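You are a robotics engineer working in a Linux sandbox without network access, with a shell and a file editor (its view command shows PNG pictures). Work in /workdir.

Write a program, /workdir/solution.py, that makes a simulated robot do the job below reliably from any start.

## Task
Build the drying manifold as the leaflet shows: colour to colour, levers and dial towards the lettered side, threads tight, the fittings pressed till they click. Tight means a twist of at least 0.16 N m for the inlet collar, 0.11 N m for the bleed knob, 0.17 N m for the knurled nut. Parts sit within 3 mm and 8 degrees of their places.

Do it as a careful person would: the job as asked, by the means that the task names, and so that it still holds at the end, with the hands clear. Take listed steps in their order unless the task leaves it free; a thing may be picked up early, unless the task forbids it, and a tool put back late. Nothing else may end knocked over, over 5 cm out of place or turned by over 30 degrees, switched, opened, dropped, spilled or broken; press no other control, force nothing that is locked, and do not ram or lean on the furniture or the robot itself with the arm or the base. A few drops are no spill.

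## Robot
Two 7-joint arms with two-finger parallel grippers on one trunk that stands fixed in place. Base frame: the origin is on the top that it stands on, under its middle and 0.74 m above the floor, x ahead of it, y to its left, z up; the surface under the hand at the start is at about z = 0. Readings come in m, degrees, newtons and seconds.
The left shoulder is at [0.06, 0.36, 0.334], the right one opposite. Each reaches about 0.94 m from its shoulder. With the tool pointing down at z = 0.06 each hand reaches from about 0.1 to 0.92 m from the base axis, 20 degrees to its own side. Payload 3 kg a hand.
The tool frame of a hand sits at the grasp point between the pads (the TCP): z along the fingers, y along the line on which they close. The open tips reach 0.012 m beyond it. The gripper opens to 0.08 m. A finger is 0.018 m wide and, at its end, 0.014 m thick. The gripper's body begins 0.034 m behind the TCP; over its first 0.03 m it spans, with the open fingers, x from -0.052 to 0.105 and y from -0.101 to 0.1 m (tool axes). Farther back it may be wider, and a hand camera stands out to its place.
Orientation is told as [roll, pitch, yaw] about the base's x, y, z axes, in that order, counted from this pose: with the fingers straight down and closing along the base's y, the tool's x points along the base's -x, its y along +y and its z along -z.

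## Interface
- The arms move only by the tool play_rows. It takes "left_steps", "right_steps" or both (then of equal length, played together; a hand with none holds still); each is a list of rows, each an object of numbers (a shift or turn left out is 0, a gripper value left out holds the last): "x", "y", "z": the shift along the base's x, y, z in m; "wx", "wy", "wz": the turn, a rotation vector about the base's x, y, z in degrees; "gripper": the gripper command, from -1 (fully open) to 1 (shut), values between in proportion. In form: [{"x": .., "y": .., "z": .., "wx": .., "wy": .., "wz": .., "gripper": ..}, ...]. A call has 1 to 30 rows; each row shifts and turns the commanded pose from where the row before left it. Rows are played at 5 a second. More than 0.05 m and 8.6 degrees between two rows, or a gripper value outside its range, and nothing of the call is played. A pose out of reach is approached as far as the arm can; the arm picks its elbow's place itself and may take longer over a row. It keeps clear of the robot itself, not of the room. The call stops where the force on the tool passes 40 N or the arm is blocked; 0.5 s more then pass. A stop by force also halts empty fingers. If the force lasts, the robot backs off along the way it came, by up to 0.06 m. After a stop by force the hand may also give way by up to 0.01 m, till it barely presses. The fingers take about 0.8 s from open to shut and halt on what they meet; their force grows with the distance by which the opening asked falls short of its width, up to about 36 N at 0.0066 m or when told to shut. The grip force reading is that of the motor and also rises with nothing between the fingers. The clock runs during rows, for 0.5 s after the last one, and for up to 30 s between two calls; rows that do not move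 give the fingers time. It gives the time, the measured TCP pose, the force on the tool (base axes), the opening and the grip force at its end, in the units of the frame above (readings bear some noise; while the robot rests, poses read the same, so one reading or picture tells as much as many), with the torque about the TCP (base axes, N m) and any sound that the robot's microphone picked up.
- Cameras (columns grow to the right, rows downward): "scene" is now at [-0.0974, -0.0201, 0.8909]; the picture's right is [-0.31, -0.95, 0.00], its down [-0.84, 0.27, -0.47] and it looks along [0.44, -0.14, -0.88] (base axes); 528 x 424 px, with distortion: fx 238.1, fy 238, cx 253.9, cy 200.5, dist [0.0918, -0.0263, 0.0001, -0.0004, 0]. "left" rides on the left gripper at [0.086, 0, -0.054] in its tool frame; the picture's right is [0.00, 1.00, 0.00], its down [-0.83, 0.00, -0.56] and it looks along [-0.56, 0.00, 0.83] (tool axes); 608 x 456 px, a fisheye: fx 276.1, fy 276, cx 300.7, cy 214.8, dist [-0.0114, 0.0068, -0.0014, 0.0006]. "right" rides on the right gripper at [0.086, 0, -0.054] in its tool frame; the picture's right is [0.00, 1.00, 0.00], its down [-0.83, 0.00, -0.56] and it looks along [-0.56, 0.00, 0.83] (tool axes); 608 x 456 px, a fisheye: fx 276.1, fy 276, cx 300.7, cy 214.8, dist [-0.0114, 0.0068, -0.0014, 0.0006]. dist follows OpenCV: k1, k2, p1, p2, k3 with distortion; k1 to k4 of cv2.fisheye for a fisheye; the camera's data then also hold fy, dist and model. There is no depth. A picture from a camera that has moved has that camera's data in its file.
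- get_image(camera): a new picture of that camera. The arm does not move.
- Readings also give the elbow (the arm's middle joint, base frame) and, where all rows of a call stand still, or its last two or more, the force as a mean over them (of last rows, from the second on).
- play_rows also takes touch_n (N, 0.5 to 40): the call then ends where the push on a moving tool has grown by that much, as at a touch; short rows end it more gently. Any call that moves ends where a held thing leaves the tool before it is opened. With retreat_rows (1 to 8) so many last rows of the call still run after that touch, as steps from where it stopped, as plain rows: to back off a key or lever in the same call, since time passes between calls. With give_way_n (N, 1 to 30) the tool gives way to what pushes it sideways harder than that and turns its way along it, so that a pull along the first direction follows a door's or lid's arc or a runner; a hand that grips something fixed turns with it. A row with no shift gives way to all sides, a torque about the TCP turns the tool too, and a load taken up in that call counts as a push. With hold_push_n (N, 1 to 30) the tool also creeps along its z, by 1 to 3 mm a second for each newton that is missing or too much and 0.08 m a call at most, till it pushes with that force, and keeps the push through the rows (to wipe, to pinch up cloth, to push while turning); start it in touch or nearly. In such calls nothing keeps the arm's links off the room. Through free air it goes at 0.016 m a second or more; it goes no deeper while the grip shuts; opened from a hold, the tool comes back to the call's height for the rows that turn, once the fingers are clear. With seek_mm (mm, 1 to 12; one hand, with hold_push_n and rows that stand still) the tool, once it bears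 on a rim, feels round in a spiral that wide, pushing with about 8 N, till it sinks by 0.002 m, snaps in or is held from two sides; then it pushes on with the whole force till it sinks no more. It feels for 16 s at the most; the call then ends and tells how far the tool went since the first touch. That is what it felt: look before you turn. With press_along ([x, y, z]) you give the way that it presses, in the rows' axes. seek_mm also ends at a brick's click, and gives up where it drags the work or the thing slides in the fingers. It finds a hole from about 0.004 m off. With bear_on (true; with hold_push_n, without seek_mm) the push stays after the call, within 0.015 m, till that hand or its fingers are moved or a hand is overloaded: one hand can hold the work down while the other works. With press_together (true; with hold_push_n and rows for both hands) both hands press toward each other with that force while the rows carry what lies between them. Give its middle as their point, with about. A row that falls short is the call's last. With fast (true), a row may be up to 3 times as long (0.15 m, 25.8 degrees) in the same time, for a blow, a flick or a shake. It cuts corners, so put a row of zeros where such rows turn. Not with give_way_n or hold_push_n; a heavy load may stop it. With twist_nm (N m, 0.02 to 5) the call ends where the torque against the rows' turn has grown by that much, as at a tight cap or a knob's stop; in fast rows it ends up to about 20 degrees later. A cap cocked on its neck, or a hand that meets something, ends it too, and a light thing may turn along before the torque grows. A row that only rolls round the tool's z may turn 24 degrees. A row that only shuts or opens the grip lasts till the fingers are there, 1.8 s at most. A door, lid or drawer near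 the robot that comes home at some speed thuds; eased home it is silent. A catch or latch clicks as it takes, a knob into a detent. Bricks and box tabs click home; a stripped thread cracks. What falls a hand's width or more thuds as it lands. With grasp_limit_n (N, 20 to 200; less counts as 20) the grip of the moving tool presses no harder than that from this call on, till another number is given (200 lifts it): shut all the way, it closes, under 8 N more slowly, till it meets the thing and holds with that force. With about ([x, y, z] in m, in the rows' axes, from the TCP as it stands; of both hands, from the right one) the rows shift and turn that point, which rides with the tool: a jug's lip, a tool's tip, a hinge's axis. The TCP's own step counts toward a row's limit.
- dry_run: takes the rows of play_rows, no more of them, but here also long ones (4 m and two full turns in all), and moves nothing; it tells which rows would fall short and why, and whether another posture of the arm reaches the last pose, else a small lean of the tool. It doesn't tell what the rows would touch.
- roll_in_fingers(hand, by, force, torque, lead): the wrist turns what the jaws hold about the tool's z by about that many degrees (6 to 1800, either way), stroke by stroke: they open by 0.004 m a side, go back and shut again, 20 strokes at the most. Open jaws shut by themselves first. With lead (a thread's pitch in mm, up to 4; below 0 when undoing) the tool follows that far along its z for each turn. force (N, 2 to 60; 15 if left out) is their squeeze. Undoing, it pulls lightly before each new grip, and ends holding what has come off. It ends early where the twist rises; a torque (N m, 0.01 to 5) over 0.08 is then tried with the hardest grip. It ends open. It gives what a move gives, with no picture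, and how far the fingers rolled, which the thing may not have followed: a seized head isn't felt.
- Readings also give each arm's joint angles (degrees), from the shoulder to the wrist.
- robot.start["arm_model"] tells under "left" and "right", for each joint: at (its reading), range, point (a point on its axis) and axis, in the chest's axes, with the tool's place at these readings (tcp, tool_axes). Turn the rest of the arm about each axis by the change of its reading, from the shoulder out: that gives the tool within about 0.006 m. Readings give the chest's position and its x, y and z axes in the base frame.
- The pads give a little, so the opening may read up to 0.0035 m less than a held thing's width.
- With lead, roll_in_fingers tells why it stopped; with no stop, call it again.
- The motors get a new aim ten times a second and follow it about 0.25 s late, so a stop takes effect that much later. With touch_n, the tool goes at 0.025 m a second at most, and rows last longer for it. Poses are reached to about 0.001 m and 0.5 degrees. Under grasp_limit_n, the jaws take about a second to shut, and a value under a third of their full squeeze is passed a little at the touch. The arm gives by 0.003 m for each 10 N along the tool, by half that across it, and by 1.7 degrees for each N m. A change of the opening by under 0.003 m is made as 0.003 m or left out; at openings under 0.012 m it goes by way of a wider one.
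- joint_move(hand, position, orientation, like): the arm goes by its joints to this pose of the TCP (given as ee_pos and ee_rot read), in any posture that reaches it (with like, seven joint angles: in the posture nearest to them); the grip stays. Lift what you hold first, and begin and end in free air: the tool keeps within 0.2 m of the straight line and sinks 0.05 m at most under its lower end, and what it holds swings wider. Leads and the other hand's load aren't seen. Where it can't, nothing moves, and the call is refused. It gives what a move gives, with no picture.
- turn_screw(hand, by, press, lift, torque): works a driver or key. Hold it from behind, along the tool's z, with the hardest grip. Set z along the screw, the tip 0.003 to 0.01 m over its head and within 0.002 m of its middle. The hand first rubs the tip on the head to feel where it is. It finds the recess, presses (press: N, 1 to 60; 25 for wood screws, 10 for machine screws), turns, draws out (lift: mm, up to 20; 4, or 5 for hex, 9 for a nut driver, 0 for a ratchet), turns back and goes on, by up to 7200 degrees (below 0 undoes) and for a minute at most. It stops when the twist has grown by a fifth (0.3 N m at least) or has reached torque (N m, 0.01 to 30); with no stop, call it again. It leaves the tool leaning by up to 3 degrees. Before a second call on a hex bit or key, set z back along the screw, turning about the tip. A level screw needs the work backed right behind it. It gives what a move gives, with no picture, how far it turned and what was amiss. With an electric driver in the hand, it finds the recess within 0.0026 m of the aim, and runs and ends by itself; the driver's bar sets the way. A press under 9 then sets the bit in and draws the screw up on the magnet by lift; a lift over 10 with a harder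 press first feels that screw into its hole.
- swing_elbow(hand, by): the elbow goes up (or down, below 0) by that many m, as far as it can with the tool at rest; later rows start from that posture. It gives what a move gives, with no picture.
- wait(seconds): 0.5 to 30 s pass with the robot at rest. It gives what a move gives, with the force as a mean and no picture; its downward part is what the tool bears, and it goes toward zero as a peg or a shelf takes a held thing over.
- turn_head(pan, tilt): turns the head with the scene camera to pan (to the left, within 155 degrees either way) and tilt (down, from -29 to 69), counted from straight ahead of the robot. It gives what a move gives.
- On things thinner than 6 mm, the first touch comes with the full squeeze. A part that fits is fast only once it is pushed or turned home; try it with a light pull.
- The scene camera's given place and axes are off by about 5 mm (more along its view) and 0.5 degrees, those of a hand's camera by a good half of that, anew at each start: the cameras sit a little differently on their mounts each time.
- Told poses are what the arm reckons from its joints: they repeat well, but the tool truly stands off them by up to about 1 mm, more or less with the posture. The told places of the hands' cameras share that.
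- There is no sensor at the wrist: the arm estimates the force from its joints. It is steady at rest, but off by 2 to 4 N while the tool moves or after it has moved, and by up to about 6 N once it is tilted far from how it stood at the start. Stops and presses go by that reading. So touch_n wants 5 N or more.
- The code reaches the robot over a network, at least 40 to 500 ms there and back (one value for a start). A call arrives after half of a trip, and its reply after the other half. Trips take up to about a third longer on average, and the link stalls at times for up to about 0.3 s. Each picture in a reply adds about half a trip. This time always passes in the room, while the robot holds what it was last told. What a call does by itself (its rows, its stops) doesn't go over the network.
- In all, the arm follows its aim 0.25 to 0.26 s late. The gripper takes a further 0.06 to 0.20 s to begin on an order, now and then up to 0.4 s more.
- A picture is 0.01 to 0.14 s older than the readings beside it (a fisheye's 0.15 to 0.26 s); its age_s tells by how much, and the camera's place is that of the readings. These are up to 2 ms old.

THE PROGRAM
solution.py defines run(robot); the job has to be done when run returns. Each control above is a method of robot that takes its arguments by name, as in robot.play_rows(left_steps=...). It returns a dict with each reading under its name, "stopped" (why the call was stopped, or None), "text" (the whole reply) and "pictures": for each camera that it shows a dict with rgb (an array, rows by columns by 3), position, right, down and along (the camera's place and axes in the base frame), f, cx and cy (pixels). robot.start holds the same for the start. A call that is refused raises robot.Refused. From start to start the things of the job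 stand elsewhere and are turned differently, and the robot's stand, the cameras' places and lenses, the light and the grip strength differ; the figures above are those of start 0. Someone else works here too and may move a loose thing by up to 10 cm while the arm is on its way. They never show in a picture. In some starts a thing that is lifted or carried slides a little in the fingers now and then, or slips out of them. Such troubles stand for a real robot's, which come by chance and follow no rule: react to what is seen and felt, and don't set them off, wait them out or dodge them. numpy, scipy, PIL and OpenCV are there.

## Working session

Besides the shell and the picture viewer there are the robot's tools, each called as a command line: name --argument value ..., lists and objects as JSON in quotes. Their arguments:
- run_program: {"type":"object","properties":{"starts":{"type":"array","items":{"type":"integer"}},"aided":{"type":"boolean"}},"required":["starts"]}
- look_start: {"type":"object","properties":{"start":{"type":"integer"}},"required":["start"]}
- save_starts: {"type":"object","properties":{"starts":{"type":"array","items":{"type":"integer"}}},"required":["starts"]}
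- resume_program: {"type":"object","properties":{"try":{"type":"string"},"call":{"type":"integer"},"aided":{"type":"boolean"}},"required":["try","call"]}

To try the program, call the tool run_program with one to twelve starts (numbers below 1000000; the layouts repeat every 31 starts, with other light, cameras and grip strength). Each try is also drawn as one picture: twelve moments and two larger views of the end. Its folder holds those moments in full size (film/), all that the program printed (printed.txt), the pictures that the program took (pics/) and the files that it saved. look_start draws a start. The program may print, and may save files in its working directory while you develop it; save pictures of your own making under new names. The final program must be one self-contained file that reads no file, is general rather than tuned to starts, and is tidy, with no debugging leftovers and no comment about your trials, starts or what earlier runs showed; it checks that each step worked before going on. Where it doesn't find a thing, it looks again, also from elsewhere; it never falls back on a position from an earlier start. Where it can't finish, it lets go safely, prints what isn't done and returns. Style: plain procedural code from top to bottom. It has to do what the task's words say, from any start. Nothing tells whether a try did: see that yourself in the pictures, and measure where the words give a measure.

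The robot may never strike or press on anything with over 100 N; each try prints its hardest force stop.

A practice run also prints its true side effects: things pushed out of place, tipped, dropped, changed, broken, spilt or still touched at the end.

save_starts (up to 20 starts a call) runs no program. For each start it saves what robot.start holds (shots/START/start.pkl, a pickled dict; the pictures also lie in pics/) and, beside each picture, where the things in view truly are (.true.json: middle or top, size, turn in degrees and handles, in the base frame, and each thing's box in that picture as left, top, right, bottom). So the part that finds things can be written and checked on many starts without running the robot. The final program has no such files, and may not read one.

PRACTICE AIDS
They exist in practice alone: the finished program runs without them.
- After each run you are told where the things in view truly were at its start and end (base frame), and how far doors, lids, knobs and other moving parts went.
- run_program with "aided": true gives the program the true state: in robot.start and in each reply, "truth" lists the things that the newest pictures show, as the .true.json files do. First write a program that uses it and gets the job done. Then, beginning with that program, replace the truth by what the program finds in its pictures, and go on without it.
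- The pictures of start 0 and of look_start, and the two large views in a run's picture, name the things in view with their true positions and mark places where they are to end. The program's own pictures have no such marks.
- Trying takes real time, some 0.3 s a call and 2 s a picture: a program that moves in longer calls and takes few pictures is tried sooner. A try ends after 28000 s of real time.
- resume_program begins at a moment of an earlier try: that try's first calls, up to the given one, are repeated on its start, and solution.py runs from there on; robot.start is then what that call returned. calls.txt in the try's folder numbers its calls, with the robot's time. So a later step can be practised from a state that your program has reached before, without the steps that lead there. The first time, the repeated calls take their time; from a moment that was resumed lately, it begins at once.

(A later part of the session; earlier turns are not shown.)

```bash
cd /workdir; wc -l dev/parts/*.py; cat dev/build.sh dev/config.py
```

```text
   21 dev/parts/00_head.py
  151 dev/parts/10_basics.py
  125 dev/parts/15_shapes.py
   95 dev/parts/20_camera.py
  131 dev/parts/30_fit.py
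  103 dev/parts/35_bench.py
  150 dev/parts/40_parts.py
  150 dev/parts/50_motion.py
  127 dev/parts/55_look.py
  296 dev/parts/60_plan.py
  331 dev/parts/70_work.py
 1680 total
#!/bin/bash
# usage: build.sh [dev main]   (no argument: the final program)
cd /workdir
if [ -z "$1" ]; then cat dev/parts/*.py > solution.py; else cat dev/parts/*.py dev/$1 > solution.py; fi
python -c "import ast;ast.parse(open('/workdir/solution.py').read())" && wc -l solution.py
RESUME=None
CAP=2700
```

```bash
cd /workdir; cat dev/parts/00_head.py dev/parts/10_basics.py dev/parts/15_shapes.py
```

```text
"""Builds the drying manifold of the leaflet, step by step."""
import heapq
import itertools

import cv2
import numpy as np
from scipy.spatial import ConvexHull
from scipy.spatial.transform import Rotation

MM = 0.001
AHEAD, SIDEWAYS, UP = np.eye(3)
HANDS = ('left', 'right')
OTHER = {'left': 'right', 'right': 'left'}
FINGERS_DOWN = np.diag([-1.0, 1.0, -1.0, 1.0])
MAST = np.array([-0.03, 0])
ELBOW_PULL = np.array([0, 0, 0.2, 0, 0.05, 0, 0])

state = {}
arms = {}
cameras = {name: dict(mount=np.zeros(6), gains=np.ones(3, np.float32)) for name in HANDS + ('scene',)}
world = {}


# ---------------------------------------------------------------- poses

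def length(v):
    return np.sqrt(np.einsum('...i,...i', v, v))


def unit(v):
    return np.asarray(v, float) / (length(v)[..., None] + 1e-12)


def cross(a, b):
    a, b = np.asarray(a), np.asarray(b)
    return a[..., [1, 2, 0]] * b[..., [2, 0, 1]] - a[..., [2, 0, 1]] * b[..., [1, 2, 0]]


def shift(v):
    pose = np.eye(4)
    pose[:3, 3] = v
    return pose


def turn(axis, degrees):
    pose = np.eye(4)
    pose[:3, :3] = cv2.Rodrigues(unit(axis) * np.radians(degrees))[0]
    return pose


def frame(origin, z, x):
    """The pose at origin with this z axis and its x axis as near to x as can be."""
    z = unit(z)
    x = unit(np.asarray(x, float) - z * np.dot(x, z))
    pose = shift(origin)
    pose[:3, :3] = np.stack([x, cross(z, x), z], axis=1)
    return pose


def inverse(pose):
    back = np.eye(4)
    back[:3, :3] = pose[:3, :3].T
    back[:3, 3] = -pose[:3, :3].T @ pose[:3, 3]
    return back


def apply(pose, points):
    return np.asarray(points, float) @ pose[:3, :3].T + pose[:3, 3]


def raised(pose, by):
    return shift(UP * by) @ pose


def spun(pose, rotation):
    """The pose turned about its own origin by a rotation given in base axes."""
    return shift(pose[:3, 3]) @ rotation @ shift(-pose[:3, 3]) @ pose


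def gap(a, b):
    """The shift (m) and the rotation vector (degrees) that lead from a to b."""
    rotation = Rotation.from_matrix(b[:3, :3] @ a[:3, :3].T)
    return b[:3, 3] - a[:3, 3], rotation.as_rotvec(degrees=True)


def apart(a, b):
    step, twist = gap(a, b)
    return length(step), length(twist)


def angle_between(a, b):
    return np.degrees(np.arccos(np.clip(np.dot(unit(a), unit(b)), -1, 1)))


def heading(v):
    return np.degrees(np.arctan2(v[1], v[0]))


def tool_down(position, yaw=0, pitch=0):
    return shift(position) @ turn(UP, yaw) @ turn(SIDEWAYS, pitch) @ FINGERS_DOWN


# ---------------------------------------------------------------- arm model

def tool(hand):
    reading = state['reading']
    pose = shift(reading[hand + '_ee_pos'])
    pose[:3, :3] = Rotation.from_euler('xyz', reading[hand + '_ee_rot'], degrees=True).as_matrix()
    return pose @ FINGERS_DOWN


def joints(hand):
    return np.array(state['reading'][hand + '_joint angles'], float)


def read_arms(start):
    """Keeps each arm's joint axes and limits, in the base frame."""
    chest = shift(start['chest position'])
    chest[:3, :3] = np.transpose(start['chest axes'])
    for hand in HANDS:
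        model = start['arm_model'][hand]
        home = shift(model['tcp'])
        home[:3, :3] = np.transpose(model['tool_axes'])
        arms[hand] = dict(points=apply(chest, model['point']), axes=unit(model['axis']) @ chest[:3, :3].T,
                          at=np.array(model['at']), limits=np.array(model['range']).T, home=chest @ home)


def arm_at(hand, angles):
    """The tool pose, the joints' points and their axes at these joint angles."""
    arm = arms[hand]
    pose, points, axes = np.eye(4), np.empty((7, 3)), np.empty((7, 3))
    for k, by in enumerate(np.radians(angles - arm['at'])):
        point, axis = arm['points'][k], arm['axes'][k]
        points[k], axes[k] = pose[:3, :3] @ point + pose[:3, 3], pose[:3, :3] @ axis
        step = np.eye(4)
        step[:3, :3] = cv2.Rodrigues(axis * by)[0]
        step[:3, 3] = point - step[:3, :3] @ point
        pose = pose @ step
    return pose @ arm['home'], points, axes


def solve_arm(hand, goal, angles, rounds=12):
    """Joint angles near the given ones that reach goal, or None."""
    low, high = arms[hand]['limits']
    for count in range(rounds):
        pose, points, axes = arm_at(hand, angles)
        error = np.r_[goal[:3, 3] - pose[:3, 3], 0.3 * cv2.Rodrigues(goal[:3, :3] @ pose[:3, :3].T)[0][:, 0]]
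        if count > 1 and length(error) < 0.0015:
            return angles
        jacobian = np.vstack([cross(axes, pose[:3, 3] - points).T, 0.3 * axes.T])
        pseudo = jacobian.T @ np.linalg.inv(jacobian @ jacobian.T + 2e-4 * np.eye(6))
        ease = np.maximum(low + 20 - angles, 0) - np.maximum(angles - high + 20, 0) - angles * ELBOW_PULL
        step = np.degrees(pseudo @ error) + (np.eye(7) - pseudo @ jacobian) @ ease * 0.6 ** count
        angles = np.clip(angles + step * min(1, 25 / (abs(step).max() + 1e-9)), low + 1.5, high - 1.5)
    return None


def clear_of_robot(hand, angles):
    """Whether the arm keeps its distance from the head's mast and from the other arm's shoulder."""
    pose, points, _ = arm_at(hand, angles)
    points = np.vstack([points[[3, 5]], apply(pose, [(0, 0, -0.13), (0, 0.08, -0.07), (0, -0.08, -0.07), (0.09, 0, -0.07)])])
    return all((length(points[:, :2] - column) > room).all() for column, room in (
        (MAST, (0.19, 0.11, 0.11, 0.09, 0.09, 0.08)), (arms[OTHER[hand]]['points'][0][:2], (0.3, 0.215, 0.2, 0.13, 0.13, 0.13))))


def follow(hand, path, angles):
    """Whether the arm can keep to a path from these joint angles."""
    for index, pose in enumerate(path):
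        angles = solve_arm(hand, pose, angles)
        if angles is None or (index > 0 and not clear_of_robot(hand, angles)):
            return False
    return True


# ---------------------------------------------------------------- shapes, as lists of convex pieces (sizes in mm)

def piece(corners, paint):
    corners = np.asarray(corners, float) * MM
    planes = np.unique(ConvexHull(corners).equations.round(6), axis=0)
    return dict(corners=corners, normals=planes[:, :3], offsets=planes[:, 3], paint=paint)


def brick(xs, ys, zs, paint):
    return piece([(x, y, z) for x in xs for y in ys for z in zs], paint)


def drum(radius, ends, paint, at=(0, 0), axis=2):
    """A cylinder along one of the three axes."""
    angles = np.radians(np.arange(9, 360, 18))
    ring = at + 1.006 * radius * np.c_[np.cos(angles), np.sin(angles)]
    return piece(np.vstack([np.insert(ring, axis, end, axis=1) for end in ends]), paint)


def disc(radius, level, paint, at=(0, 0), axis=2):
    return drum(radius, (level - 0.05, level + 0.05), paint, at, axis)


def placed(shape, pose):
    moved = []
    for each in shape:
        normals = each['normals'] @ pose[:3, :3].T
        moved.append(dict(each, corners=apply(pose, each['corners']), normals=normals,
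                          offsets=each['offsets'] - normals @ pose[:3, 3]))
    return moved


def corners_of(shape):
    return np.vstack([each['corners'] for each in shape])


def middle_of(shape):
    corners = corners_of(shape)
    return (corners.min(axis=0) + corners.max(axis=0)) / 2


def size_of(shape):
    return min(length(np.ptp(corners_of(shape), axis=0)), 0.1)


def cast(shape, origin, directions):
    """For each ray the piece that it meets first (-1 for none) and how far off that is."""
    nearest, met = np.full(len(directions), 9.0), np.full(len(directions), -1)
    for index, each in enumerate(shape):
        slope = each['normals'] @ directions.T + 1e-12
        reach = -(each['normals'] @ origin + each['offsets'])[:, None] / slope
        enter = np.where(slope < 0, reach, -9).max(axis=0)
        hit = (enter < np.where(slope > 0, reach, 9).min(axis=0)) & (enter > 0) & (enter < nearest)
        nearest[hit], met[hit] = enter[hit], index
    return met, nearest


def separations(one, two):
    """For each piece of one shape how far each piece of the other lies outside its farthest face."""
    beyond = np.vstack([each['normals'] for each in one]) @ corners_of(two).T
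    beyond = np.minimum.reduceat(beyond, np.cumsum([0] + [len(each['corners']) for each in two[:-1]]), axis=1)
    beyond += np.concatenate([each['offsets'] for each in one])[:, None]
    return np.maximum.reduceat(beyond, np.cumsum([0] + [len(each['normals']) for each in one[:-1]]), axis=0)


def clearance(one, two):
    """The least gap between two shapes, below 0 where they overlap."""
    return np.maximum(separations(one, two), separations(two, one).T).min()


FINGERS = [piece([(x * half, side * y, z) for x in (1, -1) for half, thick, z in ((9, 14, 12), (10.5, 27, -34))
                  for y in (0, thick)], None) for side in (1, -1)]
PALM = [piece([(x * half, y, z) for x in (1, -1) for y in (-101, 101) for half, z in ((20, -34), (30, -60), (32, -100))], None),
        brick((-52, -20), (-18, 18), (-48, -84), None),
        piece([(x, y, z) for y in (-16, 16) for x, z in ((98, -48), (111, -68), (75, -62), (90, -100))], None),
        drum(48, (-100, -260), None)]


def hand_shape(opening):
    return placed(FINGERS[:1], shift(SIDEWAYS * opening / 2)) + placed(FINGERS[1:], shift(-SIDEWAYS * opening / 2)) + PALM


PORTS = [('red', 120), ('blue', 72), ('black', 24), ('yellow', -24), ('black', -72), ('green', -120)]
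PORT_ROW, BACK_ROW = -38, 28
BORE, STUDS, GAUGE_HOLE, KNOB_HOLE = 112, (50, -34), -78, -124
BLOCK_TOP, BOARD_TOP, RACK_FLOOR = 49 * MM, 9 * MM, 12 * MM
LIKE_ENOUGH, SURE = 0.3, 0.45

BLOCK_BODY = [brick((-64, 64), (-150, 150), (-40, -0.1), 'orange')]
BLOCK_FACE = BLOCK_BODY + [disc(15, 0, colour, (PORT_ROW, y)) for colour, y in PORTS]
BLOCK = BLOCK_FACE + [drum(23.5, (0, 8), 'black', (BACK_ROW, BORE))] + [
    drum(2.4, (0, 21), 'mirror', (BACK_ROW, y)) for y in STUDS]
BOARD = [brick((-169, 169), (-317, 317), (-9, 0), 'wood'),
         brick((-47, 55), (166, 310), (0, 16), 'rack'), brick((-40, 55), (-314, -170), (0, 16), 'rack')]
TABLE = [brick((-2000, 2000), (-2000, 2000), (-500, 0), None)]
LEAFLET = [piece([(x, y, z) for y in (-213, 213) for x, z in ((171, -9), (326, 262), (335, 262), (335, -9))], None)]
ARM_FOOT = [drum(62, (0, 400), None), piece([(x, y * side, z) for side in (1, -1) for x, y, z in (
    (74, 30, 0), (45, 72, 0), (-150, 97, 0), (62, 25, 140), (25, 62, 140), (-150, 70, 110))], None)]


def valve(colour):
    return [drum(10, (13, 48), colour), drum(5.8, (0, 13), colour), brick((14.5, 18), (-3.5, 3.5), (16.5, 38.5), 'lever')]


def tail(colour):
    return [drum(8.5, (13, 26), colour), drum(5, (0, 13), colour), drum(6, (26, 46), colour)]


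SHAPES = {
    'filter': [drum(18, (0, 42), 'pleats'), disc(18, 42, 'black'), disc(18, 0, 'black')],
    'collar': [drum(28, (0, 33), 'black'), drum(17, (33, 50), 'black')],
    'eye': [brick((-13, 13), (-56, 56), (0, 4), 'slate'), brick((-8, 8), (-19, 19), (44, 56), 'black')]
    + [brick((-8, 8), (y - 3, y + 3), (4, 44), 'black') for y in (-16, 16)]
    + [disc(4, 4, 'gap', (0, y)) for y in (-42, 42)],
    'nut': [drum(12.5, (7, 19), 'mirror'), drum(8, (0, 7), 'mirror'), disc(12.5, 19, 'steel'), disc(12.5, 7, 'steel'),
            disc(8, 0, 'steel'), disc(3, 19.1, 'hole'), disc(3, -0.1, 'hole')],
    'knob': [drum(13, (12, 26), 'mirror'), drum(3.5, (0, 12), 'brass'), disc(13, 26, 'white'), disc(13, 12, 'white')],
    'gauge': [drum(20, (-9, 9), 'mirror', (0, 45), 0), drum(7, (13, 26), 'brass'), drum(5, (0, 13), 'brass'),
              disc(20, 9, 'face', (0, 45), 0), disc(20, -9, 'face', (0, 45), 0), disc(2.2, 9.2, 'hole', (0, 45), 0)],
    'stopper': [drum(10, (13, 28), 'black'), drum(5.8, (0, 13), 'black')]}
COLOURS = [colour for colour, _ in PORTS if colour != 'black']
SHAPES.update({colour + ' valve': valve(colour) for colour in COLOURS})
SHAPES.update({colour + ' tail': tail(colour) for colour in COLOURS})
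```

```bash
cd /workdir; cat dev/parts/70_work.py
```

```text
# ---------------------------------------------------------------- handling

def gripping(hand, across):
    return -4 * MM < width(hand) - across < 2 * MM


def carry(hand, goal, onward=()):
    travel(hand, goal, None, onward)
    require(gripping(hand, held_by(hand)['width']), 'it left the fingers')


def take(hand, part, grip):
    """Shuts the fingers on a resting part, after a last look from just above it."""
    shape, pose = SHAPES[part['kind']], part['pose']
    goal = pose @ grip['pose']
    again = any(apart(goal, earlier)[0] < 0.02 for _, earlier in part['tried'])
    part['tried'].append((hand, goal))
    park(OTHER[hand])
    travel(hand, backed(goal, 0.05), grip['opening'], [goal])
    views, screens = [photograph(hand)], near(surroundings(part), centre(part), 0.12)
    seen = refine(shape, pose, views, screens, (2 * MM, 2 * MM, 1e-6, 1e-3, 1e-3, 3), (5, 3, 2))
    if likeness(shape, seen, views, screens)[0] > 0.2:
        pose, goal = seen, seen @ grip['pose']
    else:
        require(again, 'it is no longer there')
    feel(hand, backed(goal, 0.035))
    require(feel(hand, goal), 'the fingers met something')
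    move(hand, [goal], touch_n=6)
    jaws(hand, 0)
    if not gripping(hand, grip['width']):
        world['misses'] += [centre(part)] * (width(hand) < 2 * MM)
        jaws(hand, grip['opening'])
        raise Setback('the fingers did not close on it')
    hold = inverse(tool(hand)) @ pose
    hold[1, 3] = inverse(grip['pose'])[1, 3]
    part.update(hand=hand, hold=hold, width=grip['width'], last=centre(part), rested=pose, pose=None)


def pick(hand, part, grip):
    take(hand, part, grip)
    move(hand, [raised(tool(hand), 0.04)])
    require(gripping(hand, grip['width']), 'it left the fingers')


def release(part):
    """Opens the fingers a little and draws the hand back."""
    hand = part['hand']
    pose = tool(hand) @ part['hold']
    jaws(hand, min(part['width'] + 9 * MM, 0.08))
    part.update(hand=None, pose=pose)
    move(hand, [backed(tool(hand), 0.05)])


def put_down(part):
    hand = part['hand']
    pose = laydown(hand, part, part['hold'], shift(-part['rested'][:3, 3]) @ part['rested'])
    require(pose is not None, 'no place to put it down')
    goal = pose @ inverse(part['hold'])
    carry(hand, raised(goal, 0.04), [goal])
    feel(hand, raised(goal, 5 * MM))
    move(hand, [raised(goal, -MM)], touch_n=5)
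    release(part)


def push(part, hand, start, step):
    """Pushes a part that no grip reaches towards the open, with the side of the shut fingers."""
    part['tried'].append((hand, start))
    park(OTHER[hand])
    travel(hand, backed(start, 0.05), 0, [start, shift(step) @ start])
    feel(hand, backed(start, 0.03))
    require(feel(hand, start), 'the fingers met something')
    feel(hand, shift(step) @ start, 7)
    part['pose'] = shift(0.8 * (tool(hand) - start)[:3, 3]) @ part['pose']
    eased = shift(-0.1 * step) @ tool(hand)
    move(hand, [eased, backed(eased, 0.05)])


def free(part):
    """Moves a part into the open; if no hand gets at it, moves a neighbour away or pushes the part out."""
    first, stroke = way_out(part)
    if stroke:
        push(part, *stroke)
        return
    if first is not part:
        locate(first)
    taking = any_taking(first, surroundings(first))
    require(taking, 'no hand can get at it')
    pick(taking[0], first, taking[1])
    put_down(first)


def regard(part, views, give):
    """Corrects the pose of a part in the fingers, which can slide and turn only between their faces."""
    at = tool(part['hand'])
    pose = at @ part['hold']
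    hands = [each for hand in HANDS for each in placed(hand_shape(width(hand)), tool(hand))[:2]]
    axes = frame(pose[:3, 3], pose[:3, 2], cross(at[:3, 1], pose[:3, 2]))
    pose = refine(SHAPES[part['kind']], pose, views, hands, give, (8, 6, 4, 3, 2), axes)
    part['hold'] = inverse(at) @ pose
    return likeness(SHAPES[part['kind']], pose, views, hands)[0]


def hand_over(part):
    """Passes a part that is held by its foot to the other hand, which takes it by its top."""
    giver, taker = part['hand'], OTHER[part['hand']]
    found = meeting(giver, part, part['hold'])
    require(found, 'the hands cannot meet')
    give, grip = found
    carry(giver, give, [backed(give, 0.06)])
    meet = give @ part['hold'] @ grip['pose']
    travel(taker, backed(meet, 0.12), grip['width'] + 0.012, [meet])
    require(move(taker, [backed(meet, 0.05)]), 'the hands cannot meet')
    regard(part, [photograph(taker), photograph(giver)], (3 * MM, MM, 3 * MM, 1, 6, 10))
    pose = tool(giver) @ part['hold']
    move(taker, [backed(pose @ grip['pose'], 0.03)])
    require(feel(taker, pose @ grip['pose'], 8), 'the hands cannot meet')
    move(taker, [pose @ grip['pose']], touch_n=8)
    hold = inverse(tool(taker)) @ pose
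    jaws(taker, 0)
    if not gripping(taker, grip['width']):
        jaws(taker, grip['width'] + 0.012)
        move(taker, [backed(meet, 0.12)])
        raise Setback('the other hand did not close on it')
    jaws(giver, part['width'] + 0.012)
    hold[1, 3] = 0
    part.update(hand=taker, hold=hold, width=grip['width'], rested=np.eye(4))
    move(giver, [backed(tool(giver), 0.06)])
    park(giver)


def fetch(part):
    """Gets a part into a hand, held by its top."""
    for _ in range(6):
        locate(part)
        chosen = plan(part)
        if chosen:
            pick(chosen[0], part, chosen[1])
            if not straight(chosen[1]):
                hand_over(part)
            return
        free(part)
    raise Setback('no hand can get at it')


def prepare(part):
    """Moves a part into the open now if it would be hard to take in its turn."""
    for _ in range(5):
        if part['pose'] is not None and part['score'] > SURE and in_its_turn(part, part['pose'], easy_to_take):
            return
        locate(part)
        if in_its_turn(part, part['pose'], easy_to_take):
            return
        free(part)


# ---------------------------------------------------------------- mounting

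# How far above its seat (mm) each part meets the rim, and how far where it rests once it has gone in.
ENTRIES = {'filter': (24, 0), 'collar': (26, 6), 'eye': (21, 0), 'nut': (17, 8), 'knob': (12, 9)}
PUSH_FIT = (13, 5)
# Each thread's pitch (mm), the twist (N m) that it is given, and how far (mm) the fingers squeeze past its width.
THREADS = {'collar': (2, 0.3, 3), 'nut': (1, 0.27, 8), 'knob': (1.4, 0.25, 3)}


def rise(part):
    """How far the held part's foot is above its seat."""
    return (tool(part['hand']) @ part['hold'])[2, 3] - seat_of(part)[2, 3]


def bear_down(hand, force):
    """Presses along the tool till it sinks no more."""
    for _ in range(4):
        before = tool(hand)[2, 3]
        play(hand, still(5), hold_push_n=force)
        if before - tool(hand)[2, 3] < 3 * MM:
            return


def seated_parts(*but):
    return [each for part in world['parts'] if part['seater'] and part['pose'] is not None
            and not any(part is other for other in but) for each in body(part)]


def enter(part):
    """Lowers the held part into its place, feeling for it where it lands on the rim."""
    hand, kind = part['hand'], part['kind']
    rim, rest = np.array(ENTRIES.get(kind, PUSH_FIT)) * MM
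    spin = seating(hand, part, part['hold'])
    require(spin is not None, 'its seat is out of reach')
    for reach in (4, 6, 8):
        part['hold'] = squared(kind, part['hold'])
        goal = seat_of(part) @ turn(UP, spin) @ inverse(part['hold'])
        carry(hand, raised(goal, 0.105 - seat_of(part)[2, 3]), [goal])
        views = [photograph(hand)]
        sight_block(views, seated_parts() + placed(SHAPES[kind], tool(hand) @ part['hold']))
        regard(part, views, (0.3 * MM, 0.1 * MM, 0.5 * MM, 0.1, 0.5, 10))
        part['hold'] = squared(kind, part['hold'])
        goal = seat_of(part) @ turn(UP, spin) @ inverse(part['hold'])
        feel(hand, raised(goal, rim + 5 * MM))
        move(hand, [raised(goal, -2 * MM)], touch_n=6)
        bear_down(hand, 7)
        if rise(part) > (rim + rest) / 2:
            play(hand, still(10), hold_push_n=8, seek_mm=reach)
        require(gripping(hand, part['width']), 'it left the fingers')
        if rise(part) < (rim + rest) / 2:
            part['seater'] = hand
            return
    raise Setback('it did not go in')


def twist_on(hand):
    return state['reading'][hand + '_moment'][2]


def screw(part):
    """Turns a threaded part in short strokes, which clear its neighbours, and tells whether it got tight."""
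    hand, neutral = part['hand'], tool(part['hand'])
    pitch, twist, squeeze = THREADS[part['kind']]
    shut, wide = ([{'gripper': 1 - (part['width'] + extra * MM) / 0.04}] for extra in (-squeeze, 6))
    forth, back = [{'wz': -20.0}] * 4, [{'wz': 20.0}] * 4

    def wind(angle):
        play(hand, wide + rows_along(tool(hand), [frame(tool(hand)[:3, 3], -UP, neutral[:3, 0]) @ turn(UP, angle)]))

    play(hand, forth[:2], twist_nm=twist)
    for _ in range(24):
        sink = [{'z': -float(np.clip(rise(part) / 2, 0, pitch * MM * 80 / 360))}]
        if play(hand, (wide + back + sink + shut + forth) * 2, twist_nm=twist)['stopped'] or rise(part) < MM / 2:
            wind(-20)
            jaws(hand, 0)
            slack = twist_on(hand)
            if play(hand, [{'wz': -2.0}] * 20, twist_nm=twist)['stopped'] and twist_on(hand) - slack > 0.8 * twist:
                return True
            wind(40)
    return False


def press(part):
    """Presses a fitting home and tells whether it got there."""
    for force in (28, 30, 30):
        if state['clicks'] == part['clicks']:
            play(part['hand'], still(10), hold_push_n=force)
    return state['clicks'] > part['clicks']


def inspect(hand, part):
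    """Fits the height and the turn of a part in its seat to a view from just above it."""
    shape, views = SHAPES[part['kind']], [photograph(hand)]
    sight_block(views, seated_parts())
    screens = near(surroundings(part), seat_of(part)[:3, 3], 0.12)
    pose = frame(seat_of(part)[:3, 3], UP, part['pose'][:3, 0])
    levels = np.arange(0, 0.013, MM)[:, None] * UP
    pose = shift(levels[likeness(shape, pose, views, screens, levels).argmax()]) @ pose
    part['pose'] = refine(shape, pose, views, screens, (0.3 * MM, 0.3 * MM, 2 * MM, 0.01, 0.01, 8), (4, 3, 2))
    return likeness(shape, part['pose'], views, screens)[0]


def mount(part):
    kind = part['kind']
    if part['seater']:
        grip = grip_at(kind, 'top', frame(0 * UP, -UP, inverse(part['hold'])[:3, 0]))
        take(part['seater'], part, dict(grip, opening=grip['width'] + 9 * MM))
    else:
        fetch(part)
        part['clicks'] = state['clicks']
        enter(part)
    home = screw(part) if kind in THREADS else kind in ENTRIES or press(part)
    release(part)
    inspect(part['seater'], part)
    require(home, 'it is not home')
    part.update(pose=frame(seat_of(part)[:3, 3], UP, part['pose'][:3, 0]), mounted=True)


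def recover():
    """Lets go of what a hand still holds, where that is safe, and takes the hands away."""
    for hand in HANDS:
        part = held_by(hand)
        if part and part['seater']:
            release(part)
        elif part and not gripping(hand, part['width']):
            part.update(hand=None, last=tool(hand)[:3, 3] * (1, 1, 0) + UP * 0.02)
    for hand in sorted(HANDS, key=lambda hand: held_by(hand) is not None):
        if held_by(hand):
            put_down(held_by(hand))
        else:
            move(hand, [backed(tool(hand), 0.03)])
        park(hand)


def persist(name, action, *arguments):
    """Tries a step till it works, a few times at most, and tells whether it did."""
    for attempt in range(7):
        try:
            if attempt > 0:
                recover()
            if attempt == 4:
                survey()
            action(*arguments)
            return True
        except Exception as trouble:
            print(f'{name}: {trouble}')
    return False


def kit():
    """The parts in the leaflet's order, each with its seat in the block's frame; x points to the lettered side."""
    steps = [('filter', BACK_ROW, BORE, -16), ('collar', BACK_ROW, BORE, 0), ('eye', BACK_ROW, np.mean(STUDS), 0)]
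    steps += [('nut', BACK_ROW, y, 4) for y in STUDS]
    steps += [('knob', BACK_ROW, KNOB_HOLE, -12), ('gauge', BACK_ROW, GAUGE_HOLE, -13)]
    steps += [('stopper', PORT_ROW, y, -13) for colour, y in PORTS if colour == 'black']
    steps += [(f'{colour} {name}', PORT_ROW, y, z) for name, z in (('valve', -13), ('tail', 22))
              for colour, y in PORTS if colour != 'black']
    return [dict(kind=kind, seat=shift(np.array(place) * MM) @ turn(UP, 180), pose=None, last=None, hand=None,
                 seater=None, mounted=False, tried=[]) for kind, *place in steps]


def run(robot):
    state.update(robot=robot, reading=robot.start, clicks=0)
    read_arms(robot.start)
    world.update(parts=kit(), cloths=[], misses=[])
    if persist('survey', survey):
        for part in world['parts']:
            if not persist(part['kind'], prepare, part):
                persist('letting go', recover)
        for part in world['parts']:
            persist(part['kind'], mount, part)
    persist('letting go', recover)
    missing = [part['kind'] for part in world['parts'] if not part['mounted']]
    print('Not done: ' + ', '.join(missing) if missing else 'The manifold is built.')
```

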